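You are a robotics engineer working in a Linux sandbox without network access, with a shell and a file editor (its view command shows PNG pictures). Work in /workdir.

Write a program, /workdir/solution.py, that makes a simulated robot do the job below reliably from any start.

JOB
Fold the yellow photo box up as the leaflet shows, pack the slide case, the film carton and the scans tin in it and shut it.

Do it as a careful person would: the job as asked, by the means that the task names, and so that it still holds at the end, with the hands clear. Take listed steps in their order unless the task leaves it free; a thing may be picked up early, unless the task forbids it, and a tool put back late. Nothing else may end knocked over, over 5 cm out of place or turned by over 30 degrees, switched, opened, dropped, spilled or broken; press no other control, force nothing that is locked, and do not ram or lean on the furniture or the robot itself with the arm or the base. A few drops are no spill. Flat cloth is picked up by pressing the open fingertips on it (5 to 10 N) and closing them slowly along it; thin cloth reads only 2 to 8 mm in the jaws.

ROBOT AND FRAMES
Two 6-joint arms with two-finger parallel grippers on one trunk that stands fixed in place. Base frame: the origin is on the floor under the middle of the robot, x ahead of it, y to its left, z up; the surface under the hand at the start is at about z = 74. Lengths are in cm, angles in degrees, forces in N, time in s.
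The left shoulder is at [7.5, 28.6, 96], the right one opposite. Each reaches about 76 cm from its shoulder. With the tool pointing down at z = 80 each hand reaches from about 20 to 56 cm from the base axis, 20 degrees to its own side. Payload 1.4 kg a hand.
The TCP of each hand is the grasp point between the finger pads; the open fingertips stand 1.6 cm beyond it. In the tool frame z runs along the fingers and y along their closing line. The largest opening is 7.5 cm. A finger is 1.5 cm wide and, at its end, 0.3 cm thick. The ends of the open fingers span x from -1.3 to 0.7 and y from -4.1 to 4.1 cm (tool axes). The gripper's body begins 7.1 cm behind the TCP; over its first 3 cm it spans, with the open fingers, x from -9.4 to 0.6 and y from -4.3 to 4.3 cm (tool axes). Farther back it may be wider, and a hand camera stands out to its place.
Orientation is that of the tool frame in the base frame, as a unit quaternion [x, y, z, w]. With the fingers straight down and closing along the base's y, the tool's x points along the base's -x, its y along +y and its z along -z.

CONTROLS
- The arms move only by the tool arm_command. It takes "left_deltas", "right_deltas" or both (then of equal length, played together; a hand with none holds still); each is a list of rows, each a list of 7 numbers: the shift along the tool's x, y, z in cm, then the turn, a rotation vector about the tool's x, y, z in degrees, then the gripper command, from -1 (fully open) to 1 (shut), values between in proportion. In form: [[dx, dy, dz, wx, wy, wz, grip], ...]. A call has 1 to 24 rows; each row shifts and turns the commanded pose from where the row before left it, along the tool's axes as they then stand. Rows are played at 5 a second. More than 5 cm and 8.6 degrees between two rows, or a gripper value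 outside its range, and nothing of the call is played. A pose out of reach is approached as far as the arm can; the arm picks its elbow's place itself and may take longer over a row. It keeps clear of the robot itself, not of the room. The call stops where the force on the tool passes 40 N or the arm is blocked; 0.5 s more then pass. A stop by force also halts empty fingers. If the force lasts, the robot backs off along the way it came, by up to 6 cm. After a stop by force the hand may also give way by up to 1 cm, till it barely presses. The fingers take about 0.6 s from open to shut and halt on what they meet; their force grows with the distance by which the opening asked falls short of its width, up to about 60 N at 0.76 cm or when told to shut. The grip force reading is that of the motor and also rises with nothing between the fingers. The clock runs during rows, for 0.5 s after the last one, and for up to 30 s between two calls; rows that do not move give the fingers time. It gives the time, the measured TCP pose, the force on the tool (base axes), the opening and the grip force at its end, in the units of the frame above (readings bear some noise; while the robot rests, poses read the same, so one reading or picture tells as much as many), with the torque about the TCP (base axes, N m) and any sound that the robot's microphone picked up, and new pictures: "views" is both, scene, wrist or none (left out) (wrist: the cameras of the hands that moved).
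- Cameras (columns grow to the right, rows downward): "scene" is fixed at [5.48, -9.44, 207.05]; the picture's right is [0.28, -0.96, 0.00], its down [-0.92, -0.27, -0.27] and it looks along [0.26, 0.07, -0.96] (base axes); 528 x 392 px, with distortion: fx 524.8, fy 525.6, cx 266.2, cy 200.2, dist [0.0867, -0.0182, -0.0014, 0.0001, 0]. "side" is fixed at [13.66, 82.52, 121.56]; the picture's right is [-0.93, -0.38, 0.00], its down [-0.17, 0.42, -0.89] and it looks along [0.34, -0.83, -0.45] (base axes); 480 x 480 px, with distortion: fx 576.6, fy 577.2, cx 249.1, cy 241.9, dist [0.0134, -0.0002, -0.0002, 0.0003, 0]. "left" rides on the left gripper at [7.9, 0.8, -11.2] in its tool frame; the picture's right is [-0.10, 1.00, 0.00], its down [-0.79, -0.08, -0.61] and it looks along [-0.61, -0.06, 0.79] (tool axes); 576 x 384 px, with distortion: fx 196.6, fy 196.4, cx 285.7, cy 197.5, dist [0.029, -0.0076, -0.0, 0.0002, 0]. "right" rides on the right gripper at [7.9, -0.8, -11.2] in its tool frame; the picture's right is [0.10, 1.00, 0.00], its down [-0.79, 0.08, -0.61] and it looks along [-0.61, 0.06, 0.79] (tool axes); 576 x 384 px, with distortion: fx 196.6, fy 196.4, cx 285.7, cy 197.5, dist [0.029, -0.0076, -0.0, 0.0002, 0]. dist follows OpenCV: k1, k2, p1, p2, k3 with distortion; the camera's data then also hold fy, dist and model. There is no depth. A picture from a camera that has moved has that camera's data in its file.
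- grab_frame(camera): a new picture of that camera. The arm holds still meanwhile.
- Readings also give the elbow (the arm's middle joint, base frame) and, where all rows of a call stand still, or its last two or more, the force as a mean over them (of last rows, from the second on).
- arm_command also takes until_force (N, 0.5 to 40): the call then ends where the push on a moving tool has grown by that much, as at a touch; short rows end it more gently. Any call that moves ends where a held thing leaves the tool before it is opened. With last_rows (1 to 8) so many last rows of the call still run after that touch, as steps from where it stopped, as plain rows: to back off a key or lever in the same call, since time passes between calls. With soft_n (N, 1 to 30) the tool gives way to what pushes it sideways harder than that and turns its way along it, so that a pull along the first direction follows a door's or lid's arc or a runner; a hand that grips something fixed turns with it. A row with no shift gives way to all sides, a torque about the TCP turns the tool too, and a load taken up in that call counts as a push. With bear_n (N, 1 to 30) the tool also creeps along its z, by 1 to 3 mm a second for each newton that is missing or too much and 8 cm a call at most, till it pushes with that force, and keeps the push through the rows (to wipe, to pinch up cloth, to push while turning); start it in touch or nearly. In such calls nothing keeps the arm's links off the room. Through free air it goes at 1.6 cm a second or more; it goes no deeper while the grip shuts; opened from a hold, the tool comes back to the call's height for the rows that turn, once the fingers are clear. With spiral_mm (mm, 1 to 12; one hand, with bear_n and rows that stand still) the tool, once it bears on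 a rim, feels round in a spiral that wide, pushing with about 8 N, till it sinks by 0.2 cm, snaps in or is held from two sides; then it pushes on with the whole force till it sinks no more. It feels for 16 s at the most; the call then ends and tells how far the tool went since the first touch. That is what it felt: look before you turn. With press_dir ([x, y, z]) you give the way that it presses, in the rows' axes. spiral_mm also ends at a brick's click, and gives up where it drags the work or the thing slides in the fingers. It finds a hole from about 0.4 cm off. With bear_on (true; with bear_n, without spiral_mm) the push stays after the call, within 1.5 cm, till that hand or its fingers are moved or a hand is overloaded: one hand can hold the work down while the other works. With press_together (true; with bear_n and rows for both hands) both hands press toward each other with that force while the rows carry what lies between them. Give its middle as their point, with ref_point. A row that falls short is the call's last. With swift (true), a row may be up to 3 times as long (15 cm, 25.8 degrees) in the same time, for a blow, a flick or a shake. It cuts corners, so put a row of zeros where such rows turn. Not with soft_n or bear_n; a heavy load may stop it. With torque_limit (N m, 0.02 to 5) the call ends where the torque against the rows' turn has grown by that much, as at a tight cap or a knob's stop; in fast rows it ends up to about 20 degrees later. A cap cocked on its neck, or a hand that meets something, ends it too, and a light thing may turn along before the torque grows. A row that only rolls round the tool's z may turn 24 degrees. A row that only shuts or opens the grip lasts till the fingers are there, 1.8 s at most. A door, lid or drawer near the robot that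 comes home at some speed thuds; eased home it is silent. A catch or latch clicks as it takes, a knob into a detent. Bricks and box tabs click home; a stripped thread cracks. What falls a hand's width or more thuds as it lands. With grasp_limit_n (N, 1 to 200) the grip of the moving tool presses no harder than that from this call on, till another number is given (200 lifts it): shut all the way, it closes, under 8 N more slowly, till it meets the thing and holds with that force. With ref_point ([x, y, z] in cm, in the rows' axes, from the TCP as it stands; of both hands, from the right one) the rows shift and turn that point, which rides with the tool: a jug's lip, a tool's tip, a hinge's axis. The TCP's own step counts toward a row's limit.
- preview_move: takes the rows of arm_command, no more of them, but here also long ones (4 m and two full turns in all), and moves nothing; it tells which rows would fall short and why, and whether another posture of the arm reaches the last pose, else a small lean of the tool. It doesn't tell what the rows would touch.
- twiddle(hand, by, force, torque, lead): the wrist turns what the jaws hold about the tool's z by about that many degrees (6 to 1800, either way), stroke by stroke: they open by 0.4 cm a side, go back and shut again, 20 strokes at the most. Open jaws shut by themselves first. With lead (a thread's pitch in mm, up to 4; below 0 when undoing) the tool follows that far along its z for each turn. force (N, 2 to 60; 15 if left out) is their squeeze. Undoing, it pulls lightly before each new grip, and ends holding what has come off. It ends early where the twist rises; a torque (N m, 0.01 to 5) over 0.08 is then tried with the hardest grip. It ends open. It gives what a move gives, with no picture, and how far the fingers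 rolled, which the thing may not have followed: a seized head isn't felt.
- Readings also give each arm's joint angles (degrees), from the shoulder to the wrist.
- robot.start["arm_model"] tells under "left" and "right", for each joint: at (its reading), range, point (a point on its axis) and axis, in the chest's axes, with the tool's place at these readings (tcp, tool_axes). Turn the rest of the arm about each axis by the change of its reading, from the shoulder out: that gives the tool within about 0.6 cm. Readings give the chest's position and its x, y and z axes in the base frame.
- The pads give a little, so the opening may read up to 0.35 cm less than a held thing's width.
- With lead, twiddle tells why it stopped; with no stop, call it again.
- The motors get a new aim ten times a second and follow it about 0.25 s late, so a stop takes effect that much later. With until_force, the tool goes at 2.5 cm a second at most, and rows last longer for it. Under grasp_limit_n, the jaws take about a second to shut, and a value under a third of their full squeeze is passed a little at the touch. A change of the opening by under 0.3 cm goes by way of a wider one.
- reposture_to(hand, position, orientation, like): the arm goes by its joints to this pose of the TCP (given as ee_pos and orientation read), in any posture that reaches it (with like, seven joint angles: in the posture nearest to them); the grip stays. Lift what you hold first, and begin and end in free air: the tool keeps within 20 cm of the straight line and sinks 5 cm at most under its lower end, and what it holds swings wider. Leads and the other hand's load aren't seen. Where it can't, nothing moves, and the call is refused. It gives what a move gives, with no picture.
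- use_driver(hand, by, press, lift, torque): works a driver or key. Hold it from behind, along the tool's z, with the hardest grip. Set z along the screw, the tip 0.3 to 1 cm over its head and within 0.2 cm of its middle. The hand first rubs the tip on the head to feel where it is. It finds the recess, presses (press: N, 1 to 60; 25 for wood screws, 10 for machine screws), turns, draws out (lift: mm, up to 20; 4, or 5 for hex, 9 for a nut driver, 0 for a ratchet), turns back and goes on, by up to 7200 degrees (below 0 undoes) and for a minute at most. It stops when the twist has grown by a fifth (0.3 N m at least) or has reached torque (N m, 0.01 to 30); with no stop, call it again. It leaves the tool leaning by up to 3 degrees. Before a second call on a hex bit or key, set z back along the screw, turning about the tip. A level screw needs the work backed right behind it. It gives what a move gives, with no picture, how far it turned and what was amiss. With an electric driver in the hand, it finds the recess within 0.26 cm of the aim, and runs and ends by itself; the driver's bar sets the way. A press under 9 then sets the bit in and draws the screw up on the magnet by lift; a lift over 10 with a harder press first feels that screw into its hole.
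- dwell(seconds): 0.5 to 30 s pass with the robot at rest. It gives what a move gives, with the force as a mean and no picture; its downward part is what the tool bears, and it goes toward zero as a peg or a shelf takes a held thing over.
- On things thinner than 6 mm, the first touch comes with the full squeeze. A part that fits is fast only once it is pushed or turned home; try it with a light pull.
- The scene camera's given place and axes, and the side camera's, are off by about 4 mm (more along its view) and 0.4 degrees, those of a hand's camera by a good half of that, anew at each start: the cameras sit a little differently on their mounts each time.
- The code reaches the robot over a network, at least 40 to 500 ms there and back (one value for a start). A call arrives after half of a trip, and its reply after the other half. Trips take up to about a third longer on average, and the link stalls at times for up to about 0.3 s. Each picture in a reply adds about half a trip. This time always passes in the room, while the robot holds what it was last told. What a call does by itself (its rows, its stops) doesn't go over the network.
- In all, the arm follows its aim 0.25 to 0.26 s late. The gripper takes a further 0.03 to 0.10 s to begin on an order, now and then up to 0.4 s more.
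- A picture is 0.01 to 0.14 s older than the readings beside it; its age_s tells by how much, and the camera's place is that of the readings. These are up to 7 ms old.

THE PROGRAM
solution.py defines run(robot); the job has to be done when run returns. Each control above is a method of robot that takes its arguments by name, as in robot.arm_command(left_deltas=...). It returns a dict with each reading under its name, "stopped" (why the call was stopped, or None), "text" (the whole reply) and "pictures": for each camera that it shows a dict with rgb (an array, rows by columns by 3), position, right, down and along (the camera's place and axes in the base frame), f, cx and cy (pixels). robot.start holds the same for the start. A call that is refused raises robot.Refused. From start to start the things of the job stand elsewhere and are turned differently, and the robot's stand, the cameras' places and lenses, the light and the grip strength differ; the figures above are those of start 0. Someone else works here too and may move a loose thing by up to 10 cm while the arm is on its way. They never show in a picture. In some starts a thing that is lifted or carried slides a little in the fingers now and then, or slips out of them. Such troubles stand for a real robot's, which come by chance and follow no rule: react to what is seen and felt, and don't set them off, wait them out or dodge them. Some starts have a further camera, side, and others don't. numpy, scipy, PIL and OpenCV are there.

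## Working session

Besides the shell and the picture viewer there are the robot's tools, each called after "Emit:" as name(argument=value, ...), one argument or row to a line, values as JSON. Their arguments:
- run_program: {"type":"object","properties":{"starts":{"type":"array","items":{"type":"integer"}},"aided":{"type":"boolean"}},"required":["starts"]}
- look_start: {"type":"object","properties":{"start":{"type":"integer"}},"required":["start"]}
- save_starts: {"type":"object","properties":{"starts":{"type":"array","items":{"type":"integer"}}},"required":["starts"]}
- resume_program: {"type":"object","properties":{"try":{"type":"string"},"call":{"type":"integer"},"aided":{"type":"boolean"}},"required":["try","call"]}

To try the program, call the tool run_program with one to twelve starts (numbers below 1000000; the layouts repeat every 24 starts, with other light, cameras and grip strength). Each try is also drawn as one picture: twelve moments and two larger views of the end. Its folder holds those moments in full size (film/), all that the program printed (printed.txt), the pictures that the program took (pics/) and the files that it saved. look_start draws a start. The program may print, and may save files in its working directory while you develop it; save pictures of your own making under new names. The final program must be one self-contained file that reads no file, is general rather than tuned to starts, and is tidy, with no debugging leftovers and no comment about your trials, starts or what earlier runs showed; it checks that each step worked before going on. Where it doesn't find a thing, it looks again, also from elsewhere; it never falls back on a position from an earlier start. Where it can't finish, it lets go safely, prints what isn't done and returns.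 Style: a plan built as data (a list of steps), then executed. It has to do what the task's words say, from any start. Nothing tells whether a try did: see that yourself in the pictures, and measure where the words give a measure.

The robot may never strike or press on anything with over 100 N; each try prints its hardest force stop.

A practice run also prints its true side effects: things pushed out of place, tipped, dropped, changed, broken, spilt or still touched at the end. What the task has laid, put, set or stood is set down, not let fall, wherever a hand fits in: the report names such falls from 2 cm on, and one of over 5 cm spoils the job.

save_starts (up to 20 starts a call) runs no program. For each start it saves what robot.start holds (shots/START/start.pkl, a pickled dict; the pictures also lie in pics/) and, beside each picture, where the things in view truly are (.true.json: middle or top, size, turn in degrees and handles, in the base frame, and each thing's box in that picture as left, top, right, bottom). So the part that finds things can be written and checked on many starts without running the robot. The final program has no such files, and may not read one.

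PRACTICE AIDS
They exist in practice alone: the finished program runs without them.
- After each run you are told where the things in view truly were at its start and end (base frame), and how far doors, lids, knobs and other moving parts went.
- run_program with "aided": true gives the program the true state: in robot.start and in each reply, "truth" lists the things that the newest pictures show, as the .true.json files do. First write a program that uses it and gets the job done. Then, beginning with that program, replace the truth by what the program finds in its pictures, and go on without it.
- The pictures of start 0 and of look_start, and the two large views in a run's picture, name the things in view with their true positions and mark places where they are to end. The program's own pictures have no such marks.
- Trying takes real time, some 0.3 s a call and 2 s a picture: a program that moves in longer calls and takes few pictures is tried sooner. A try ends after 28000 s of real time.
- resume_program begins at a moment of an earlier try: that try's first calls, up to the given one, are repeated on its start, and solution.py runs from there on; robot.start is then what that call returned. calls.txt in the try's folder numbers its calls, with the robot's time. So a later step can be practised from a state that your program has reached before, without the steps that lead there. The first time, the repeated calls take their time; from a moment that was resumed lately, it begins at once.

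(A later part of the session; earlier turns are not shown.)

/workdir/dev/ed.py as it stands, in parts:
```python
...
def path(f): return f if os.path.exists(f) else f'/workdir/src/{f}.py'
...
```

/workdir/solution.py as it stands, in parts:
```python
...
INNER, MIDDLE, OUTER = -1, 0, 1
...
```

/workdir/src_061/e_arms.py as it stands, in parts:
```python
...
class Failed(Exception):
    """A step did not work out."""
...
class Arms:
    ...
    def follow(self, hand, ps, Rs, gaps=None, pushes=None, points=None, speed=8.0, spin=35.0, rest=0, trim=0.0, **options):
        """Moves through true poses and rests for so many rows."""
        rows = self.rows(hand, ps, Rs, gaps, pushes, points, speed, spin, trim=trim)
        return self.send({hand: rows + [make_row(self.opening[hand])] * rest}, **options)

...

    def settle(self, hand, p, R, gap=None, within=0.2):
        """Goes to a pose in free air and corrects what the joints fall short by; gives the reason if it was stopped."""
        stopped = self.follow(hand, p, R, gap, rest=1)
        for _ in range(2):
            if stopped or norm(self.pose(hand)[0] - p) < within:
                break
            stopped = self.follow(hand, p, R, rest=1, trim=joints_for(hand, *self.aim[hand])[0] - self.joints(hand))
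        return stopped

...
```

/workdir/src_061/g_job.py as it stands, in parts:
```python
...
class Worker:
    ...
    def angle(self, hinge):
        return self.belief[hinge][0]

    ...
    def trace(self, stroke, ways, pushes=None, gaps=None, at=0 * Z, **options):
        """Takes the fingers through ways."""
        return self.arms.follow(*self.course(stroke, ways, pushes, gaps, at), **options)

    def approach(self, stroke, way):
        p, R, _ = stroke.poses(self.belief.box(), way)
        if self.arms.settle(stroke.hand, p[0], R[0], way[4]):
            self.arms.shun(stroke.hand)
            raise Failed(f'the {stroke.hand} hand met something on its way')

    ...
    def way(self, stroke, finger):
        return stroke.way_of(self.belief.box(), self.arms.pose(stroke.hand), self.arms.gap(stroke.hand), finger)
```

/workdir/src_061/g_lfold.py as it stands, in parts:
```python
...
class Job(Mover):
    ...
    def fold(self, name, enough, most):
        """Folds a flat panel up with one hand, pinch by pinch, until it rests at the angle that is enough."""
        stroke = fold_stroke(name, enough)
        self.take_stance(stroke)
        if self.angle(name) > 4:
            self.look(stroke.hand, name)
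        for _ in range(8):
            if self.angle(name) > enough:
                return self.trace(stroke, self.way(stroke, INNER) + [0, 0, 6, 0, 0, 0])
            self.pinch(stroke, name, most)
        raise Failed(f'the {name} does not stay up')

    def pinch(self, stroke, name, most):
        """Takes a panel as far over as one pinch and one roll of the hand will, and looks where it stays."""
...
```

```bash
cd /workdir; grep -B8 "RECOVER \['the box was not seen" runs/061_start200/log.txt | cut -c1-190; grep -B12 -A3 "RECOVER \['the flap" runs/061_start203/log.txt | cut -c1-190; grep -B8 "RECOVER \['the jaws" runs/061_start216/log.txt | cut -c1-190
```

```text
350 look right moved [0.0 -0.0 0.0] err [0.0 -0.4 0.1] 285 FW:57>57(43) 
== set the right side upright call 350 t=720 LS=81 RS=66 LFE=95 RFE=96 LBE=95 RBE=89 FW=43 IW=24
  stance right [  3.  27.   0. 180.] left
353 r a0.2 I[-1.7 8.5] O[3.9 8.1] r-4 F[2 -2 1] g5.5 
354 look right moved [0.0 -0.0 0.1] err [0.1 -0.4 0.2] 225 FW:57>57(43) 
355 r a0.1 I[-5.6 4.1] O[-0.0 3.7] r-4 F[-2 4 -1] g5.5 RS=89
356 r a0.1 I[-5.6 4.1] O[-0.0 3.7] r-4 F[-2 3 -1] g5.5 
357 r a0.2 I[-3.5 8.2] O[2.0 7.8] r-4 F[-0 -1 -1] g5.5 RS=83
* RECOVER ['the box was not seen']
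631 look right moved [0.1 -0.2 -0.0] err [-0.4 -0.0 0.0] 327 FLAP:46>53(49) 
* ajar lift 0.31
632 r [-0.2 -9.1 9.9] F[-2 0 1] g0.0 / [-1.7 2.8 8.6][1 1 -2] 
633 r [-0.1 -4.7 7.8] F[-3 -3 -1] g0.0 / [-1.7 2.8 8.9][-0 3 3] BW=86 LID=60 FLAP=116 fi=40.3,9.6,76.2,-175
634 l a-0.2 I[-5.4 8.3] r-40 F[-1 5 10] g0.0 / [-0.1 -5.0 6.8][0 -2 -1] LBE=90 IW=100 BW=90 FLAP=121 sc=41.2,3.4,75.2,-20
635 l a-0.2 I[-5.6 7.9] r-42 F[-1 3 11] g0.0 / [-0.1 -7.1 6.1][-0 -1 -4] LID=65 FLAP=96 sl=33.6,5.5,75.4,-84
636 l a-0.2 I[-5.5 6.9] r-41 F[0 0 8] g0.0 / [-0.1 -10.3 5.8][4 -1 -3] LBE=89 BW=86 LID=80 FLAP=38
637 r [-0.1 -12.6 11.8] F[1 -0 -1] g0.0 / [-1.5 2.5 6.2][-1 -0 6] BW=87 LID=87 FLAP=45 B=37.2,6.0,5 sl=33.6,5.9,75.4,-85 fi=40.4,9.9,76.2,-175 sc=41.2,3.7,75.2,-20
* decide True BW=88 LID=86 FLAP=47 
639 l a-0.1 I[7.0 8.3] r-38 F[-2 -1 1] g0.0 / [-0.1 -13.0 12.1][2 1 -1] RBE=87 BW=52 LID=53 FLAP=53 B=37.2,6.1,5 fi=40.4,10.0,76.2,-175
640 l a-0.0 I[20.8 12.7] r-38 F[-0 -1 -2] g0.0 / [-0.1 -13.0 12.1][1 0 -1] 
* decide True BW=51 LID=33 FLAP=60 
* RECOVER ['the flap does not go in']
644 look scene moved [0.1 0.5 0.4] err [-0.2 0.1 0.8] 611 BW:51>59(52) LID:33>43(53) RS:91>86(89) 
* things 
647 l [-8.2 37.1 21.4] F[2 1 0] g0.0 
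* pack slide case right [-3.6 0.3 90.0] 8.8 tilt 8 skew 0
490 r [-5.0 -35.3 9.4] F[2 -0 -1] g7.5 
* spot sl[33.8 -30.1 0.0]e[-0.2 -0.4 0.0] fi[58.0 -16.1 -21.1]e[-0.0 -0.2 -1.1] sc[49.4 -23.8 0.0]e[0.2 -0.4 -42.0]
492 r [-5.3 -35.3 3.0] F[-0 1 1] g7.5 sl=38.8,-24.9,75.1,0
493 r [-5.5 -35.3 0.6] F[-1 -0 6] g7.5 
494 r [-5.2 -35.3 0.5] F[0 0 0] g0.0 sl=39.2,-25.1,75.1,3
495 r [-5.2 -35.3 0.5] F[0 -0 -0] g7.5 
496 r [-5.0 -35.3 9.3] F[0 1 0] g7.5 
* RECOVER ['the jaws have not taken the slide case well']
```

```bash
cd /workdir; python3 - <<'E'
import sys
sys.path.insert(0,'dev'); from ed import sub,cut
sub('src/g_lfold.py',"""        for _ in range(8):
            if self.angle(name) > enough:
                return self.trace(stroke, self.way(stroke, INNER) + [0, 0, 6, 0, 0, 0])
            self.pinch(stroke, name, most)
        raise Failed(f'the {name} does not stay up')
""","""        for _ in range(9):
            if self.angle(name) <= enough:
                self.pinch(stroke, name, most)
        if self.angle(name) <= enough:
            raise Failed(f'the {name} does not stay up')
        self.trace(stroke, self.way(stroke, INNER) + [0, 0, 6, 0, 0, 0])
""")
sub('src/e_arms.py',"def settle(self, hand, p, R, gap=None, within=0.2):","def settle(self, hand, p, R, gap=None, speed=8.0, within=0.2):")
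sub('src/e_arms.py',"stopped = self.follow(hand, p, R, gap, rest=1)\n","stopped = self.follow(hand, p, R, gap, speed=speed, rest=1)\n")
sub('src/g_job.py',"if self.arms.settle(stroke.hand, p[0], R[0], way[4]):","if self.arms.settle(stroke.hand, p[0], R[0], way[4], speed=4):")
E
grep -n "settle(" src/*.py | cut -c1-150; W=300 dev/mockall.sh 0 22; ./final.sh; python3 -m pyflakes solution.py 2>&1 | head -5; cat src/a_geom.py | head -40; grep -n "#" solution.py | grep -v "# ------" | cut -c1-150; grep -n "print(" solution.py | cut -c1-160
```

```text
src/e_arms.py:136:    def settle(self, hand, p, R, gap=None, speed=8.0, within=0.2):
src/g_job.py:234:            self.arms.settle(hand, p + 2 * away, R)
src/g_job.py:322:        if self.arms.settle(stroke.hand, p[0], R[0], way[4], speed=4):
src/g_kmove.py:126:        self.arms.settle(hand, p[1] + Z, R[1])
src/g_kmove.py:211:            self.arms.settle(hand, *pose(place, min(height - 0.7, 5.5)))
src/g_kmove.py:220:                self.arms.settle(hand, *pose(place, floor + above + 1))
src/g_kmove.py:244:        self.arms.settle(hand, *pose(start, max(thing.size[2] + 0.3, 5.5 * (gap < OPEN))), gap)
#0 [34 6 -9] <left side up [40 4 -5] 9s Aslr[34 -30] c <left wing up [46 2 15] c <back wall up [37 6 0] c Pslr Pfir Pscr OK calls 434 sim 855 cpu 23 

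#22 [26 21 33] <left side up [40 -2 10] 6s Asll[56 12]m Ascr[56 -16] c <roll the inner wall over the ears [31 4 0] c <left wing up [38 -4 10] c <back wall up [36 -4 -20] Asll[60 10] c PslN Asll[58 10] PsllH Pfir Pscr <shut the lid [32 6 0] c OK calls 483 sim 961 cpu 24 

  2413  15606 124535 solution.py
python3.13: No module named pyflakes
"""Folds the yellow photo box as its leaflet shows, packs three things in it and shuts it.

Lengths are in cm, angles in degrees.  The box frame has its origin on the table under the
middle of the base, -y toward the front wall and +y toward the lid.  A pose is a pair (p, R).
"""
from contextlib import suppress
from itertools import combinations, product

import cv2
import numpy as np
from scipy.ndimage import gaussian_filter1d, map_coordinates, uniform_filter
from scipy.spatial import ConvexHull, cKDTree
from scipy.spatial.distance import cdist
from scipy.spatial.transform import Rotation

# ---------------------------------------------------------------- geometry
X, Y, Z = np.eye(3)
TABLE = 74.0


def sind(a):
    return np.sin(np.radians(a))


def cosd(a):
    return np.cos(np.radians(a))


def norm(v):
    return np.linalg.norm(v, axis=-1)


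def unit(v):
    return v / np.maximum(norm(v), 1e-9)[..., None]


def turn(axis, angle=1.0):
    """Rotation matrices for the rotation vectors axis * angle (any number of them)."""
    v = np.radians(np.asarray(axis, float) * np.asarray(angle, float)[..., None])
    return Rotation.from_rotvec(v.reshape(-1, 3)).as_matrix().reshape(v.shape + (3,))
73:STIFFNESS = np.array([200, 380, 290, 14, 11, 9.0])      # N m per radian
74:TCP = np.array([4.4, 0, 16.63])                         # from the wrist, tool axes
75:TIP = 1.6                                               # fingertips beyond the TCP
132:# Links: 0 forearm, 1 wrist, 2 gripper body and camera, 3 upper arm.
140:# One finger, from its pad's face outward.
159:BEAM = np.array([0, 0, 82.7]), np.array([16.2, 43.7, 3.7])   # the robot's cross beam: middle and half size
367:            # An error in the wrist's pitch sits nearer to the gripper than its joint does.
682:        if view.name == 'scene':   # a glare on the table is much wider than a thing
761:JOINT_LAG = np.array([0.05, 0.2, 0.15, 0.7, 0.7, 1.2])   # how far friction holds a joint back
762:OUT_OF_REACH, LET_SLIP = 'out of reach', 'left the tool'  # the robot's words for two of its stops
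920:        if q[2] < 50:   # a stretched arm sways for a while
1167:    if 'side' in name:   # the gripper's rail has to stay above the ears
1217:# With the front wall in the jaws the hand leans along it, until the gripper's rail bears on the wall top.
1219:RAIL = np.array([-12.2, 0, 3.9])    # from the fingertips
1328:PLACES = grid(*AXES)          # where the box may be slid to
1329:MIDST = np.array([38, 5, 0])  # where the two arms work together best
1330:ANYWHERE = (40, 10, 0), (22.5, 30, 56)  # the middle and the span of the places where the box may lie
1331:HANDY = np.array([35, -27, 0])  # where the right hand picks things up best
1333:BEARABLE = 9                  # the highest cost at which a stroke is still tried
1345:        self.letdowns = []   # places of the box that did not serve once it was there
1347:    # ----- looking
1449:    # ----- what stands about
1478:    # ----- getting about
1549:    # ----- holding the box and working on it
1675:SLIDE = 2.2   # how far a thing may slide down in the jaws
2212:            if LET_SLIP in str(stopped):   # the wall is meant to come free of the pads
2407:        print('The box is folded, packed and shut.')
2409:        print(f'Stopped: {error}. Not done:', '; '.join(step.words for step in plan) if plan else 'the whole job')
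2413:        print(f'The hands could not be taken all the way back: {error}')
```

Emit:
run_program(
  starts=[222,223,224,225,226,227,228,229,230,231,232,233],
  aided=false,
)

```text
start 222: the program ran to its end; ended at 1417 s after 784 calls; force stops 4, the hardest at 50 N; side effects: none; picture: runs/062_start222/film.png
truly, at the start (base frame, cm): yellow photo box middle [29.7, -3.8, 74.1], turned 17.0 degrees; slide case middle [33.5, -27.7, 75.1], turned -27.0 degrees; yellow photo box inside top [29.6, -3.7, 74.3], turned 17.0 degrees; film carton middle [46.9, -24.8, 75.9], turned -62.0 degrees; scans tin middle [21.1, -28.2, 74.9], turned -25.0 degrees; yellow photo box back wall middle [26.7, 6.0, 74.1], turned to -0.0 degrees (shut 90.0, open 0.0); yellow photo box left side middle [18.8, -7.1, 74.1], turned to -0.0 degrees (shut 90.0, open 0.0); yellow photo box left back ear middle [15.9, 2.7, 74.1], turned to 0.0 degrees (shut 90.0, open 0.0); yellow photo box right side middle [40.5, -0.5, 74.1], turned to -0.0 degrees (shut 90.0, open 0.0); yellow photo box right back ear middle [37.5, 9.3, 74.1], turned to 0.0 degrees (shut 90.0, open 0.0); yellow photo box front wall middle [32.7, -13.7, 74.1], turned to -0.0 degrees (shut 90.0, open 0.0); yellow photo box lid middle [23.8, 15.4, 74.1], turned to 0.0 degrees (shut 90.0, open 0.0); yellow photo box wall top middle [33.5, -16.6, 74.1], turned to -0.0 degrees (shut 90.0, open 0.0); yellow photo box left lid wing middle [13.9, 12.8, 74.1], turned to 0.0 degrees (shut 90.0, open 0.0); yellow photo box left front ear middle [21.8, -16.9, 74.1], turned to -0.0 degrees (shut 90.0, open 0.0); yellow photo box right lid wing middle [33.5, 18.7, 74.1], turned to 0.0 degrees (shut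 90.0, open 0.0)
truly, at the end (base frame, cm): yellow photo box middle [35.4, 2.6, 74.1], turned -4.0 degrees; slide case middle [38.8, 2.5, 75.4], turned 87.0 degrees; yellow photo box inside top [35.4, 2.8, 74.3], turned -4.0 degrees; film carton middle [31.8, 7.1, 76.2], turned 179.0 degrees; scans tin middle [31.1, 0.7, 75.2], turned -58.0 degrees; yellow photo box left back ear middle [30.2, 10.3, 76.8], turned to 89.6 degrees (shut 90.0, open 0.0); yellow photo box back wall middle [35.9, 10.4, 76.8], turned to 87.8 degrees (shut 90.0, open 0.0); yellow photo box right back ear middle [41.6, 9.6, 76.8], turned to 89.5 degrees (shut 90.0, open 0.0); yellow photo box left lid wing middle [27.3, 3.6, 77.1], turned to 91.6 degrees (shut 90.0, open 0.0); yellow photo box wall top middle [34.9, -4.7, 79.5], turned to 87.5 degrees (shut 90.0, open 0.0); yellow photo box left side middle [26.8, 3.2, 76.8], turned to 89.7 degrees (shut 90.0, open 0.0); yellow photo box lid middle [35.5, 3.3, 79.1], turned to 94.8 degrees (shut 90.0, open 0.0); yellow photo box left front ear middle [29.2, -4.3, 76.8], turned to 89.6 degrees (shut 90.0, open 0.0); yellow photo box front wall middle [34.9, -5.0, 76.8], turned to 89.5 degrees (shut 90.0, open 0.0); yellow photo box inner wall middle [34.9, -4.3, 76.9], turned to 91.7 degrees (shut 90.0, open 0.0)
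truly, parts that move: yellow photo box back wall turns from 90 (shut) to 0 (open) degrees: -0 at the start, -1.2 to 90.5 on the way, 87.8 at the end; yellow photo box left side turns from 90 (shut) to 0 (open) degrees: -0 at the start, -0 to 141.2 on the way, 89.7 at the end; yellow photo box left back ear turns from 90 (shut) to 0 (open) degrees: 0 at the start, -13.7 to 165.8 on the way, 89.6 at the end; yellow photo box right side turns from 90 (shut) to 0 (open) degrees: -0 at the start, -0 to 144.1 on the way, 89.7 at the end; yellow photo box right back ear turns from 90 (shut) to 0 (open) degrees: 0 at the start, -21.9 to 158.4 on the way, 89.5 at the end; yellow photo box front wall turns from 90 (shut) to 0 (open) degrees: -0 at the start, -0.4 to 90.6 on the way, 89.5 at the end; yellow photo box lid turns from 90 (shut) to 0 (open) degrees: 0 at the start, -1 to 94.8 on the way, 94.8 at the end; yellow photo box wall top turns from 90 (shut) to 0 (open) degrees: -0 at the start, -0.8 to 88.5 on the way, 87.5 at the end
The box is folded, packed and shut.

start 223: the program ran to its end; ended at 1103 s after 609 calls; force stops 0; side effects: none; picture: runs/062_start223/film.png
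truly, at the start (base frame, cm): yellow photo box middle [45.0, 18.8, 74.1], turned -4.0 degrees; slide case middle [47.7, -8.0, 75.1], turned -73.0 degrees; yellow photo box inside top [45.0, 19.0, 74.3], turned -4.0 degrees; film carton middle [59.3, 0.5, 75.9], turned -28.0 degrees; scans tin middle [34.0, -6.6, 74.9], turned 25.0 degrees; yellow photo box left side middle [33.7, 19.7, 74.1], turned to -0.0 degrees (shut 90.0, open 0.0); yellow photo box left back ear middle [34.5, 29.9, 74.1], turned to 0.0 degrees (shut 90.0, open 0.0); yellow photo box left front ear middle [32.9, 9.4, 74.1], turned to -0.0 degrees (shut 90.0, open 0.0); yellow photo box inner wall middle [43.7, 2.6, 74.1], turned to -0.0 degrees (shut 90.0, open 0.0); yellow photo box back wall middle [45.8, 29.1, 74.1], turned to -0.0 degrees (shut 90.0, open 0.0); yellow photo box wall top middle [43.9, 5.5, 74.1], turned to -0.0 degrees (shut 90.0, open 0.0); yellow photo box front wall middle [44.1, 8.5, 74.1], turned to -0.0 degrees (shut 90.0, open 0.0); yellow photo box left lid wing middle [36.3, 40.0, 74.1], turned to 0.0 degrees (shut 90.0, open 0.0); yellow photo box lid middle [46.5, 38.9, 74.1], turned to 0.0 degrees (shut 90.0, open 0.0); yellow photo box right side middle [56.2, 17.9, 74.1], turned to -0.0 degrees (shut 90.0, open 0.0); yellow photo box right back ear middle [57.0, 28.1, 74.1], turned to 0.0 degrees (shut 90.0, open 0.0)
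truly, at the end (base frame, cm): yellow photo box middle [37.0, 5.8, 74.1], turned 4.0 degrees; slide case middle [33.3, 5.5, 75.4], turned 95.0 degrees; yellow photo box inside top [37.0, 5.9, 74.3], turned 4.0 degrees; film carton middle [40.2, 9.1, 76.2], turned 4.0 degrees; scans tin middle [40.6, 3.5, 75.2], turned 19.0 degrees; yellow photo box left back ear middle [30.7, 12.5, 76.8], turned to 91.7 degrees (shut 90.0, open 0.0); yellow photo box back wall middle [36.4, 13.5, 76.8], turned to 88.2 degrees (shut 90.0, open 0.0); yellow photo box right back ear middle [42.1, 13.5, 76.8], turned to 89.5 degrees (shut 90.0, open 0.0); yellow photo box lid middle [36.9, 6.4, 79.1], turned to 94.4 degrees (shut 90.0, open 0.0); yellow photo box left lid wing middle [28.8, 5.6, 77.1], turned to 90.0 degrees (shut 90.0, open 0.0); yellow photo box left side middle [28.4, 5.1, 76.8], turned to 89.8 degrees (shut 90.0, open 0.0)
truly, parts that move: yellow photo box left side turns from 90 (shut) to 0 (open) degrees: -0 at the start, -0 to 146.5 on the way, 89.8 at the end; yellow photo box left back ear turns from 90 (shut) to 0 (open) degrees: 0 at the start, -27.9 to 167.8 on the way, 91.7 at the end; yellow photo box left front ear turns from 90 (shut) to 0 (open) degrees: -0 at the start, -27.9 to 168.4 on the way, 89.6 at the end; yellow photo box inner wall turns from 90 (shut) to 0 (open) degrees: -0 at the start, -0 to 129.9 on the way, 99.2 at the end; yellow photo box back wall turns from 90 (shut) to 0 (open) degrees: -0 at the start, -1.2 to 90.5 on the way, 88.2 at the end; yellow photo box wall top turns from 90 (shut) to 0 (open) degrees: -0 at the start, -1.2 to 80.8 on the way, 79.9 at the end; yellow photo box front wall turns from 90 (shut) to 0 (open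) degrees: -0 at the start, -0.3 to 90.6 on the way, 89.6 at the end; yellow photo box left lid wing turns from 90 (shut) to 0 (open) degrees: 0 at the start, 0 to 160.9 on the way, 90 at the end
The box is folded, packed and shut.

start 224: the program ran to its end; ended at 1302 s after 624 calls; force stops 0; side effects: none; picture: runs/062_start224/film.png
truly, at the start (base frame, cm): yellow photo box middle [46.7, 20.6, 74.1], turned 12.0 degrees; slide case middle [71.5, -15.4, 75.1], turned -121.0 degrees; yellow photo box inside top [46.7, 20.7, 74.3], turned 12.0 degrees; film carton middle [61.6, -9.8, 75.9], turned -130.0 degrees; scans tin middle [39.9, -4.8, 74.9], turned -42.0 degrees; yellow photo box left side middle [35.7, 18.2, 74.1], turned to 0.0 degrees (shut 90.0, open 0.0); yellow photo box left front ear middle [37.9, 8.2, 74.1], turned to -0.0 degrees (shut 90.0, open 0.0); yellow photo box left back ear middle [33.5, 28.2, 74.1], turned to 0.0 degrees (shut 90.0, open 0.0); yellow photo box front wall middle [48.9, 10.5, 74.1], turned to -0.0 degrees (shut 90.0, open 0.0); yellow photo box wall top middle [49.5, 7.5, 74.1], turned to -0.0 degrees (shut 90.0, open 0.0); yellow photo box back wall middle [44.6, 30.7, 74.1], turned to -0.0 degrees (shut 90.0, open 0.0); yellow photo box inner wall middle [50.2, 4.7, 74.1], turned to -0.0 degrees (shut 90.0, open 0.0); yellow photo box right side middle [57.8, 22.9, 74.1], turned to -0.0 degrees (shut 90.0, open 0.0); yellow photo box left lid wing middle [32.5, 38.4, 74.1], turned to 0.0 degrees (shut 90.0, open 0.0); yellow photo box right front ear middle [60.0, 12.9, 74.1], turned to -0.0 degrees (shut 90.0, open 0.0); yellow photo box lid middle [42.5, 40.2, 74.1], turned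 to 0.0 degrees (shut 90.0, open 0.0)
truly, at the end (base frame, cm): yellow photo box middle [42.8, 3.5, 74.1], turned -8.0 degrees; slide case middle [39.3, 4.1, 75.4], turned -98.0 degrees; yellow photo box inside top [42.8, 3.7, 74.3], turned -8.0 degrees; film carton middle [46.4, 6.7, 76.2], turned 172.0 degrees; scans tin middle [46.1, 1.0, 75.2], turned 129.0 degrees; yellow photo box left back ear middle [38.2, 11.6, 76.8], turned to 89.6 degrees (shut 90.0, open 0.0); yellow photo box back wall middle [43.9, 11.2, 76.8], turned to 89.6 degrees (shut 90.0, open 0.0); yellow photo box left lid wing middle [34.8, 5.0, 77.1], turned to 91.6 degrees (shut 90.0, open 0.0); yellow photo box left side middle [34.2, 4.7, 76.8], turned to 89.6 degrees (shut 90.0, open 0.0)
truly, parts that move: yellow photo box left side turns from 90 (shut) to 0 (open) degrees: 0 at the start, 0 to 143.4 on the way, 89.6 at the end; yellow photo box left front ear turns from 90 (shut) to 0 (open) degrees: -0 at the start, -20.1 to 172 on the way, 89.6 at the end; yellow photo box left back ear turns from 90 (shut) to 0 (open) degrees: 0 at the start, -20.1 to 169.6 on the way, 89.6 at the end; yellow photo box front wall turns from 90 (shut) to 0 (open) degrees: -0 at the start, -0.2 to 92.5 on the way, 89.5 at the end; yellow photo box wall top turns from 90 (shut) to 0 (open) degrees: -0 at the start, -0.7 to 93.4 on the way, 83.4 at the end; yellow photo box back wall turns from 90 (shut) to 0 (open) degrees: -0 at the start, -1.5 to 90.6 on the way, 89.6 at the end; yellow photo box inner wall turns from 90 (shut) to 0 (open) degrees: -0 at the start, -0.1 to 108.8 on the way, 95.8 at the end; yellow photo box right side turns from 90 (shut) to 0 (open) degrees: -0 at the start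, -0 to 143.8 on the way, 89.6 at the end
The box is folded, packed and shut.

start 225: the program ran to its end; ended at 911 s after 469 calls; force stops 1, the hardest at 45 N; side effects: none; picture: runs/062_start225/film.png
truly, at the start (base frame, cm): yellow photo box middle [42.8, 5.9, 74.1], turned -11.0 degrees; slide case middle [33.7, -19.0, 75.1], turned -135.0 degrees; yellow photo box inside top [42.8, 6.1, 74.3], turned -11.0 degrees; film carton middle [52.1, -31.5, 75.9], turned 178.0 degrees; scans tin middle [42.9, -29.9, 74.9], turned 93.0 degrees; yellow photo box left side middle [31.7, 8.2, 74.1], turned to -0.0 degrees (shut 90.0, open 0.0); yellow photo box left front ear middle [29.6, -1.9, 74.1], turned to -0.0 degrees (shut 90.0, open 0.0); yellow photo box left back ear middle [33.7, 18.2, 74.1], turned to 0.0 degrees (shut 90.0, open 0.0); yellow photo box front wall middle [40.7, -4.2, 74.1], turned to -0.0 degrees (shut 90.0, open 0.0); yellow photo box wall top middle [40.1, -7.1, 74.1], turned to -0.0 degrees (shut 90.0, open 0.0); yellow photo box back wall middle [44.8, 16.1, 74.1], turned to -0.0 degrees (shut 90.0, open 0.0); yellow photo box inner wall middle [39.5, -10.0, 74.1], turned to -0.0 degrees (shut 90.0, open 0.0); yellow photo box left lid wing middle [36.8, 28.0, 74.1], turned to 0.0 degrees (shut 90.0, open 0.0); yellow photo box lid middle [46.8, 25.7, 74.1], turned to 0.0 degrees (shut 90.0, open 0.0); yellow photo box right side middle [53.9, 3.7, 74.1], turned to -0.0 degrees (shut 90.0, open 0.0); yellow photo box right front ear middle [51.8, -6.4, 74.1], turned to -0.0 degrees (shut 90.0, open 0.0)
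truly, at the end (base frame, cm): yellow photo box middle [37.3, 4.9, 74.1], turned 5.0 degrees; slide case middle [33.5, 5.0, 75.4], turned -84.0 degrees; yellow photo box inside top [37.3, 5.1, 74.3], turned 5.0 degrees; film carton middle [40.5, 8.6, 76.2], turned -174.0 degrees; scans tin middle [41.1, 2.9, 75.2], turned -112.0 degrees; yellow photo box left back ear middle [30.9, 11.7, 76.8], turned to 89.5 degrees (shut 90.0, open 0.0); yellow photo box back wall middle [36.6, 12.6, 76.8], turned to 87.8 degrees (shut 90.0, open 0.0); yellow photo box right back ear middle [42.3, 12.7, 76.8], turned to 90.1 degrees (shut 90.0, open 0.0); yellow photo box lid middle [37.2, 5.6, 79.2], turned to 94.1 degrees (shut 90.0, open 0.0); yellow photo box left lid wing middle [29.2, 4.6, 77.2], turned to 91.7 degrees (shut 90.0, open 0.0); yellow photo box left side middle [28.7, 4.1, 76.8], turned to 89.6 degrees (shut 90.0, open 0.0)
truly, parts that move: yellow photo box left side turns from 90 (shut) to 0 (open) degrees: -0 at the start, -0 to 143.1 on the way, 89.6 at the end; yellow photo box left front ear turns from 90 (shut) to 0 (open) degrees: -0 at the start, -19.2 to 172 on the way, 89.6 at the end; yellow photo box left back ear turns from 90 (shut) to 0 (open) degrees: 0 at the start, -19.2 to 164.8 on the way, 89.5 at the end; yellow photo box front wall turns from 90 (shut) to 0 (open) degrees: -0 at the start, -0.2 to 90.6 on the way, 89.6 at the end; yellow photo box wall top turns from 90 (shut) to 0 (open) degrees: -0 at the start, -0.7 to 81 on the way, 80.2 at the end; yellow photo box back wall turns from 90 (shut) to 0 (open) degrees: -0 at the start, -1.4 to 90.5 on the way, 87.8 at the end; yellow photo box inner wall turns from 90 (shut) to 0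 (open) degrees: -0 at the start, -0 to 123.9 on the way, 98.9 at the end; yellow photo box left lid wing turns from 90 (shut) to 0 (open) degrees: 0 at the start, 0 to 161.5 on the way, 91.7 at the end
The box is folded, packed and shut.

start 226: the program ran to its end; ended at 1101 s after 598 calls; force stops 1, the hardest at 47 N; side effects: none; picture: runs/062_start226/film.png
truly, at the start (base frame, cm): yellow photo box middle [26.6, 8.8, 74.1], turned 25.0 degrees; slide case middle [45.0, -20.8, 75.1], turned 179.0 degrees; yellow photo box inside top [26.5, 8.9, 74.3], turned 25.0 degrees; film carton middle [43.8, -12.1, 75.9], turned 99.0 degrees; scans tin middle [21.9, -15.8, 74.9], turned -161.0 degrees; yellow photo box front wall middle [30.9, -0.6, 74.1], turned to -0.0 degrees (shut 90.0, open 0.0); yellow photo box inner wall middle [33.5, -5.9, 74.1], turned to -0.0 degrees (shut 90.0, open 0.0); yellow photo box left side middle [16.3, 4.0, 74.1], turned to -0.0 degrees (shut 90.0, open 0.0); yellow photo box wall top middle [32.2, -3.3, 74.1], turned to -0.0 degrees (shut 90.0, open 0.0); yellow photo box right side middle [36.8, 13.6, 74.1], turned to -0.0 degrees (shut 90.0, open 0.0); yellow photo box back wall middle [22.2, 18.1, 74.1], turned to -0.0 degrees (shut 90.0, open 0.0); yellow photo box left front ear middle [20.7, -5.3, 74.1], turned to -0.0 degrees (shut 90.0, open 0.0); yellow photo box right front ear middle [41.1, 4.3, 74.1], turned to -0.0 degrees (shut 90.0, open 0.0); yellow photo box left back ear middle [12.0, 13.3, 74.1], turned to 0.0 degrees (shut 90.0, open 0.0); yellow photo box right back ear middle [32.4, 22.9, 74.1], turned to 0.0 degrees (shut 90.0, open 0.0); yellow photo box lid middle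 [18.0, 27.0, 74.1], turned to -0.0 degrees (shut 90.0, open 0.0)
truly, at the end (base frame, cm): yellow photo box middle [31.1, 1.7, 74.1], turned 0.0 degrees; slide case middle [27.6, 1.7, 75.4], turned -89.0 degrees; yellow photo box inside top [31.1, 1.8, 74.3], turned 0.0 degrees; film carton middle [34.7, 5.3, 76.2], turned -180.0 degrees; scans tin middle [34.3, -1.4, 75.2], turned -10.0 degrees; yellow photo box back wall middle [31.0, 9.4, 76.8], turned to 88.0 degrees (shut 90.0, open 0.0); yellow photo box left back ear middle [25.3, 8.9, 76.8], turned to 90.5 degrees (shut 90.0, open 0.0); yellow photo box right back ear middle [36.8, 9.1, 76.8], turned to 89.5 degrees (shut 90.0, open 0.0); yellow photo box wall top middle [31.1, -5.7, 79.5], turned to 81.5 degrees (shut 90.0, open 0.0); yellow photo box left front ear middle [25.4, -5.7, 76.8], turned to 89.6 degrees (shut 90.0, open 0.0); yellow photo box front wall middle [31.1, -6.0, 76.8], turned to 89.5 degrees (shut 90.0, open 0.0); yellow photo box inner wall middle [31.1, -5.3, 76.9], turned to 97.6 degrees (shut 90.0, open 0.0); yellow photo box lid flap middle [31.1, -4.9, 76.6], turned to 85.2 degrees (shut 90.0, open 0.0); yellow photo box right front ear middle [36.9, -5.6, 76.8], turned to 89.6 degrees (shut 90.0, open 0.0); yellow photo box lid middle [31.1, 2.4, 79.1], turned to 94.6 degrees (shut 90.0, open 0.0)
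truly, parts that move: yellow photo box front wall turns from 90 (shut) to 0 (open) degrees: -0 at the start, -0.4 to 90.6 on the way, 89.5 at the end; yellow photo box inner wall turns from 90 (shut) to 0 (open) degrees: -0 at the start, -0 to 125.2 on the way, 97.6 at the end; yellow photo box left side turns from 90 (shut) to 0 (open) degrees: -0 at the start, -0 to 140.6 on the way, 89.7 at the end; yellow photo box wall top turns from 90 (shut) to 0 (open) degrees: -0 at the start, -1.1 to 82.3 on the way, 81.5 at the end; yellow photo box right side turns from 90 (shut) to 0 (open) degrees: -0 at the start, -0 to 147 on the way, 89.7 at the end; yellow photo box back wall turns from 90 (shut) to 0 (open) degrees: -0 at the start, -1.2 to 90.5 on the way, 88 at the end; yellow photo box left front ear turns from 90 (shut) to 0 (open) degrees: -0 at the start, -12.4 to 170.8 on the way, 89.6 at the end; yellow photo box right front ear turns from 90 (shut) to 0 (open) degrees: -0 at the start, -28.2 to 169.7 on the way, 89.6 at the end
The box is folded, packed and shut.

start 227: the program ran to its end; ended at 1161 s after 584 calls; force stops 1, the hardest at 40 N; side effects: none; picture: runs/062_start227/film.png
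truly, at the start (base frame, cm): yellow photo box middle [47.8, 16.6, 74.1], turned -1.0 degrees; slide case middle [68.3, -18.2, 75.1], turned 107.0 degrees; yellow photo box inside top [47.8, 16.7, 74.3], turned -1.0 degrees; film carton middle [34.5, -28.1, 75.9], turned -120.0 degrees; scans tin middle [49.2, -24.0, 74.9], turned -55.0 degrees; yellow photo box left side middle [36.5, 16.7, 74.1], turned to -0.0 degrees (shut 90.0, open 0.0); yellow photo box left front ear middle [36.4, 6.4, 74.1], turned to -0.0 degrees (shut 90.0, open 0.0); yellow photo box left back ear middle [36.6, 26.9, 74.1], turned to 0.0 degrees (shut 90.0, open 0.0); yellow photo box front wall middle [47.7, 6.2, 74.1], turned to -0.0 degrees (shut 90.0, open 0.0); yellow photo box wall top middle [47.7, 3.2, 74.1], turned to -0.0 degrees (shut 90.0, open 0.0); yellow photo box inner wall middle [47.7, 0.3, 74.1], turned to -0.0 degrees (shut 90.0, open 0.0); yellow photo box back wall middle [47.9, 26.9, 74.1], turned to -0.0 degrees (shut 90.0, open 0.0); yellow photo box left lid wing middle [37.8, 37.1, 74.1], turned to 0.0 degrees (shut 90.0, open 0.0); yellow photo box right side middle [59.1, 16.5, 74.1], turned to -0.0 degrees (shut 90.0, open 0.0); yellow photo box right front ear middle [59.0, 6.2, 74.1], turned to -0.0 degrees (shut 90.0, open 0.0); yellow photo box lid middle [48.0, 36.7, 74.1], turned to 0.0 degrees (shut 90.0, open 0.0)
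truly, at the end (base frame, cm): yellow photo box middle [36.7, 5.8, 74.1], turned 4.0 degrees; slide case middle [32.8, 5.9, 75.4], turned -85.0 degrees; yellow photo box inside top [36.7, 5.9, 74.3], turned 4.0 degrees; film carton middle [40.2, 9.4, 76.2], turned -177.0 degrees; scans tin middle [40.3, 3.2, 75.2], turned 38.0 degrees; yellow photo box left back ear middle [30.5, 12.7, 76.8], turned to 90.4 degrees (shut 90.0, open 0.0); yellow photo box back wall middle [36.2, 13.5, 76.8], turned to 87.8 degrees (shut 90.0, open 0.0); yellow photo box right back ear middle [41.9, 13.4, 76.8], turned to 90.4 degrees (shut 90.0, open 0.0); yellow photo box lid middle [36.6, 6.5, 79.1], turned to 94.8 degrees (shut 90.0, open 0.0); yellow photo box left lid wing middle [28.5, 5.7, 77.1], turned to 91.7 degrees (shut 90.0, open 0.0); yellow photo box left side middle [28.0, 5.2, 76.8], turned to 89.8 degrees (shut 90.0, open 0.0); yellow photo box right lid wing middle [44.8, 6.8, 77.1], turned to 91.9 degrees (shut 90.0, open 0.0)
truly, parts that move: yellow photo box left side turns from 90 (shut) to 0 (open) degrees: -0 at the start, -0 to 136.6 on the way, 89.8 at the end; yellow photo box left front ear turns from 90 (shut) to 0 (open) degrees: -0 at the start, -3.4 to 171.5 on the way, 89.6 at the end; yellow photo box left back ear turns from 90 (shut) to 0 (open) degrees: 0 at the start, -3.3 to 162.6 on the way, 90.4 at the end; yellow photo box front wall turns from 90 (shut) to 0 (open) degrees: -0 at the start, -0.6 to 90.6 on the way, 89.6 at the end; yellow photo box wall top turns from 90 (shut) to 0 (open) degrees: -0 at the start, -1.4 to 81 on the way, 79.6 at the end; yellow photo box inner wall turns from 90 (shut) to 0 (open) degrees: -0 at the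 start, -0 to 123.9 on the way, 99.5 at the end; yellow photo box back wall turns from 90 (shut) to 0 (open) degrees: -0 at the start, -1.2 to 90.5 on the way, 87.8 at the end; yellow photo box left lid wing turns from 90 (shut) to 0 (open) degrees: 0 at the start, 0 to 161.1 on the way, 91.7 at the end
The box is folded, packed and shut.

start 228: the program ran to its end; ended at 933 s after 524 calls; force stops 1, the hardest at 45 N; side effects: none; picture: runs/062_start228/film.png
truly, at the start (base frame, cm): yellow photo box middle [41.0, 11.7, 74.1], turned -12.0 degrees; slide case middle [27.7, -18.0, 75.1], turned 83.0 degrees; yellow photo box inside top [41.1, 11.9, 74.3], turned -12.0 degrees; film carton middle [46.0, -22.9, 75.9], turned -20.0 degrees; scans tin middle [53.9, -10.2, 74.9], turned -138.0 degrees; yellow photo box left side middle [30.0, 14.1, 74.1], turned to -0.0 degrees (shut 90.0, open 0.0); yellow photo box left front ear middle [27.8, 4.1, 74.1], turned to -0.0 degrees (shut 90.0, open 0.0); yellow photo box inner wall middle [37.6, -4.2, 74.1], turned to -0.0 degrees (shut 90.0, open 0.0); yellow photo box front wall middle [38.9, 1.6, 74.1], turned to -0.0 degrees (shut 90.0, open 0.0); yellow photo box wall top middle [38.3, -1.3, 74.1], turned to -0.0 degrees (shut 90.0, open 0.0); yellow photo box left back ear middle [32.1, 24.1, 74.1], turned to 0.0 degrees (shut 90.0, open 0.0); yellow photo box back wall middle [43.2, 21.8, 74.1], turned to -0.0 degrees (shut 90.0, open 0.0); yellow photo box right front ear middle [49.9, -0.6, 74.1], turned to -0.0 degrees (shut 90.0, open 0.0); yellow photo box right side middle [52.1, 9.4, 74.1], turned to -0.0 degrees (shut 90.0, open 0.0); yellow photo box right back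 ear middle [54.2, 19.4, 74.1], turned to 0.0 degrees (shut 90.0, open 0.0); yellow photo box left lid wing middle [35.3, 33.9, 74.1], turned to 0.0 degrees (shut 90.0, open 0.0)
truly, at the end (base frame, cm): yellow photo box middle [35.3, 7.2, 74.1], turned 6.0 degrees; slide case middle [31.4, 7.2, 75.4], turned 97.0 degrees; yellow photo box inside top [35.3, 7.4, 74.3], turned 6.0 degrees; film carton middle [38.5, 11.2, 76.2], turned 6.0 degrees; scans tin middle [38.9, 5.5, 75.2], turned -72.0 degrees; yellow photo box left back ear middle [28.8, 13.9, 76.8], turned to 89.6 degrees (shut 90.0, open 0.0); yellow photo box back wall middle [34.5, 14.8, 76.8], turned to 89.5 degrees (shut 90.0, open 0.0); yellow photo box right back ear middle [40.2, 15.1, 76.8], turned to 89.6 degrees (shut 90.0, open 0.0); yellow photo box lid middle [35.2, 7.7, 79.1], turned to 93.1 degrees (shut 90.0, open 0.0); yellow photo box left lid wing middle [27.2, 6.6, 77.1], turned to 92.3 degrees (shut 90.0, open 0.0); yellow photo box left side middle [26.7, 6.2, 76.8], turned to 89.6 degrees (shut 90.0, open 0.0); yellow photo box right lid wing middle [43.2, 8.4, 77.1], turned to 96.2 degrees (shut 90.0, open 0.0); yellow photo box right side middle [43.9, 8.2, 76.8], turned to 89.6 degrees (shut 90.0, open 0.0)
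truly, parts that move: yellow photo box left side turns from 90 (shut) to 0 (open) degrees: -0 at the start, -0 to 139.9 on the way, 89.6 at the end; yellow photo box left front ear turns from 90 (shut) to 0 (open) degrees: -0 at the start, -10.3 to 172 on the way, 89.6 at the end; yellow photo box inner wall turns from 90 (shut) to 0 (open) degrees: -0 at the start, -0 to 124.2 on the way, 99.4 at the end; yellow photo box front wall turns from 90 (shut) to 0 (open) degrees: -0 at the start, -0.5 to 90.6 on the way, 89.6 at the end; yellow photo box wall top turns from 90 (shut) to 0 (open) degrees: -0 at the start, -0.8 to 80.3 on the way, 79.7 at the end; yellow photo box left back ear turns from 90 (shut) to 0 (open) degrees: 0 at the start, -10.2 to 162 on the way, 89.6 at the end; yellow photo box back wall turns from 90 (shut) to 0 (open) degrees: -0 at the start, -0.3 to 90.5 on the way, 89.5 at the end; yellow photo box right front ear turns from 90 (shut) to 0 (open) degrees: -0 at the start, -14.4 to 170 on the way, 89.6 at the end
The box is folded, packed and shut.

start 229: the program ran to its end; ended at 1020 s after 559 calls; force stops 2, the hardest at 42 N; side effects: none; picture: runs/062_start229/film.png
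truly, at the start (base frame, cm): yellow photo box middle [35.6, 13.8, 74.1], turned 22.0 degrees; slide case middle [28.4, -26.3, 75.1], turned 32.0 degrees; yellow photo box inside top [35.5, 14.0, 74.3], turned 22.0 degrees; film carton middle [29.6, -11.9, 75.9], turned -66.0 degrees; scans tin middle [43.5, -14.7, 74.9], turned -135.0 degrees; yellow photo box back wall middle [31.6, 23.4, 74.1], turned to -0.0 degrees (shut 90.0, open 0.0); yellow photo box right side middle [46.0, 18.2, 74.1], turned to -0.0 degrees (shut 90.0, open 0.0); yellow photo box front wall middle [39.5, 4.3, 74.1], turned to -0.0 degrees (shut 90.0, open 0.0); yellow photo box left side middle [25.1, 9.5, 74.1], turned to -0.0 degrees (shut 90.0, open 0.0); yellow photo box right back ear middle [42.1, 27.6, 74.1], turned to 0.0 degrees (shut 90.0, open 0.0); yellow photo box wall top middle [40.6, 1.5, 74.1], turned to -0.0 degrees (shut 90.0, open 0.0); yellow photo box left back ear middle [21.2, 19.0, 74.1], turned to 0.0 degrees (shut 90.0, open 0.0); yellow photo box right front ear middle [49.9, 8.7, 74.1], turned to -0.0 degrees (shut 90.0, open 0.0); yellow photo box left front ear middle [29.0, 0.1, 74.1], turned to -0.0 degrees (shut 90.0, open 0.0); yellow photo box inner wall middle [41.8, -1.2, 74.1], turned to -0.0 degrees (shut 90.0, open 0.0); yellow photo box lid middle [27.9, 32.5, 74.1], turned to 0.0 degrees (shut 90.0, open 0.0)
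truly, at the end (base frame, cm): yellow photo box middle [31.8, 1.3, 74.1], turned 0.0 degrees; slide case middle [35.3, 1.1, 75.4], turned 90.0 degrees; yellow photo box inside top [31.8, 1.5, 74.3], turned 0.0 degrees; film carton middle [27.9, 4.3, 76.2], turned -1.0 degrees; scans tin middle [28.1, -1.6, 75.2], turned 44.0 degrees; yellow photo box left back ear middle [26.1, 8.7, 76.8], turned to 89.6 degrees (shut 90.0, open 0.0); yellow photo box back wall middle [31.9, 9.1, 76.8], turned to 87.8 degrees (shut 90.0, open 0.0); yellow photo box wall top middle [31.8, -6.0, 79.4], turned to 90.5 degrees (shut 90.0, open 0.0); yellow photo box left front ear middle [26.0, -6.0, 76.8], turned to 89.6 degrees (shut 90.0, open 0.0); yellow photo box right back ear middle [37.6, 8.6, 76.8], turned to 89.5 degrees (shut 90.0, open 0.0); yellow photo box front wall middle [31.8, -6.4, 76.8], turned to 89.5 degrees (shut 90.0, open 0.0); yellow photo box inner wall middle [31.8, -5.6, 76.8], turned to 88.7 degrees (shut 90.0, open 0.0); yellow photo box lid flap middle [31.8, -5.2, 76.6], turned to 84.9 degrees (shut 90.0, open 0.0); yellow photo box right front ear middle [37.5, -6.1, 76.8], turned to 89.6 degrees (shut 90.0, open 0.0)
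truly, parts that move: yellow photo box back wall turns from 90 (shut) to 0 (open) degrees: -0 at the start, -0.5 to 90.5 on the way, 87.8 at the end; yellow photo box right side turns from 90 (shut) to 0 (open) degrees: -0 at the start, -0 to 145.1 on the way, 89.7 at the end; yellow photo box front wall turns from 90 (shut) to 0 (open) degrees: -0 at the start, -0.4 to 90.7 on the way, 89.5 at the end; yellow photo box left side turns from 90 (shut) to 0 (open) degrees: -0 at the start, -0 to 140.2 on the way, 89.7 at the end; yellow photo box right back ear turns from 90 (shut) to 0 (open) degrees: 0 at the start, -24.8 to 157.8 on the way, 89.5 at the end; yellow photo box wall top turns from 90 (shut) to 0 (open) degrees: -0 at the start, -0.4 to 91.9 on the way, 90.5 at the end; yellow photo box left back ear turns from 90 (shut) to 0 (open) degrees: 0 at the start, -11.6 to 172 on the way, 89.6 at the end; yellow photo box right front ear turns from 90 (shut) to 0 (open) degrees: -0 at the start, -24.8 to 172 on the way, 89.6 at the end
The box is folded, packed and shut.

start 230: the program ran to its end; ended at 1474 s after 681 calls; force stops 1, the hardest at 44 N; side effects: none; picture: runs/062_start230/film.png
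truly, at the start (base frame, cm): yellow photo box middle [35.3, 20.9, 74.1], turned 19.0 degrees; slide case middle [37.1, -9.5, 75.1], turned 15.0 degrees; yellow photo box inside top [35.3, 21.1, 74.3], turned 19.0 degrees; film carton middle [28.4, -6.2, 75.9], turned -72.0 degrees; scans tin middle [29.6, -21.6, 74.9], turned 98.0 degrees; yellow photo box left side middle [24.6, 17.3, 74.1], turned to -0.0 degrees (shut 90.0, open 0.0); yellow photo box left front ear middle [28.0, 7.6, 74.1], turned to -0.0 degrees (shut 90.0, open 0.0); yellow photo box front wall middle [38.7, 11.2, 74.1], turned to -0.0 degrees (shut 90.0, open 0.0); yellow photo box left back ear middle [21.3, 27.0, 74.1], turned to 0.0 degrees (shut 90.0, open 0.0); yellow photo box wall top middle [39.6, 8.4, 74.1], turned to -0.0 degrees (shut 90.0, open 0.0); yellow photo box back wall middle [32.0, 30.7, 74.1], turned to -0.0 degrees (shut 90.0, open 0.0); yellow photo box inner wall middle [40.6, 5.6, 74.1], turned to -0.0 degrees (shut 90.0, open 0.0); yellow photo box right side middle [46.0, 24.6, 74.1], turned to -0.0 degrees (shut 90.0, open 0.0); yellow photo box right front ear middle [49.3, 14.9, 74.1], turned to -0.0 degrees (shut 90.0, open 0.0); yellow photo box right back ear middle [42.7, 34.3, 74.1], turned to 0.0 degrees (shut 90.0, open 0.0); yellow photo box left lid wing middle [19.0, 37.0, 74.1], turned to 0.0 degrees (shut 90.0, open 0.0)
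truly, at the end (base frame, cm): yellow photo box middle [33.9, 4.3, 74.1], turned 5.0 degrees; slide case middle [30.3, 4.7, 75.4], turned 94.0 degrees; yellow photo box inside top [33.9, 4.5, 74.3], turned 5.0 degrees; film carton middle [37.3, 8.3, 76.2], turned -175.0 degrees; scans tin middle [37.7, 2.5, 75.2], turned 133.0 degrees; yellow photo box back wall middle [33.3, 12.1, 76.8], turned to 87.8 degrees (shut 90.0, open 0.0); yellow photo box left back ear middle [27.6, 11.1, 76.8], turned to 90.4 degrees (shut 90.0, open 0.0); yellow photo box right back ear middle [39.0, 12.1, 76.8], turned to 89.5 degrees (shut 90.0, open 0.0); yellow photo box lid middle [33.8, 5.0, 79.2], turned to 93.9 degrees (shut 90.0, open 0.0); yellow photo box left lid wing middle [25.8, 4.1, 77.2], turned to 92.0 degrees (shut 90.0, open 0.0); yellow photo box left side middle [25.3, 3.6, 76.8], turned to 89.8 degrees (shut 90.0, open 0.0); yellow photo box left front ear middle [28.8, -3.5, 76.8], turned to 89.6 degrees (shut 90.0, open 0.0); yellow photo box wall top middle [34.5, -3.0, 79.5], turned to 82.2 degrees (shut 90.0, open 0.0)
truly, parts that move: yellow photo box left side turns from 90 (shut) to 0 (open) degrees: -0 at the start, -0 to 138.2 on the way, 89.8 at the end; yellow photo box left front ear turns from 90 (shut) to 0 (open) degrees: -0 at the start, -7.3 to 172 on the way, 89.6 at the end; yellow photo box front wall turns from 90 (shut) to 0 (open) degrees: -0 at the start, -0.2 to 90.8 on the way, 89.5 at the end; yellow photo box left back ear turns from 90 (shut) to 0 (open) degrees: 0 at the start, -7.3 to 169.5 on the way, 90.4 at the end; yellow photo box wall top turns from 90 (shut) to 0 (open) degrees: -0 at the start, -0.7 to 82.6 on the way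, 82.2 at the end; yellow photo box back wall turns from 90 (shut) to 0 (open) degrees: -0 at the start, -1 to 90.6 on the way, 87.8 at the end; yellow photo box inner wall turns from 90 (shut) to 0 (open) degrees: -0 at the start, -0.1 to 112.5 on the way, 96.9 at the end; yellow photo box right side turns from 90 (shut) to 0 (open) degrees: -0 at the start, -0 to 146 on the way, 89.6 at the end
The box is folded, packed and shut.

start 231: the program ran to its end; ended at 1063 s after 613 calls; force stops 0; side effects: none; picture: runs/062_start231/film.png
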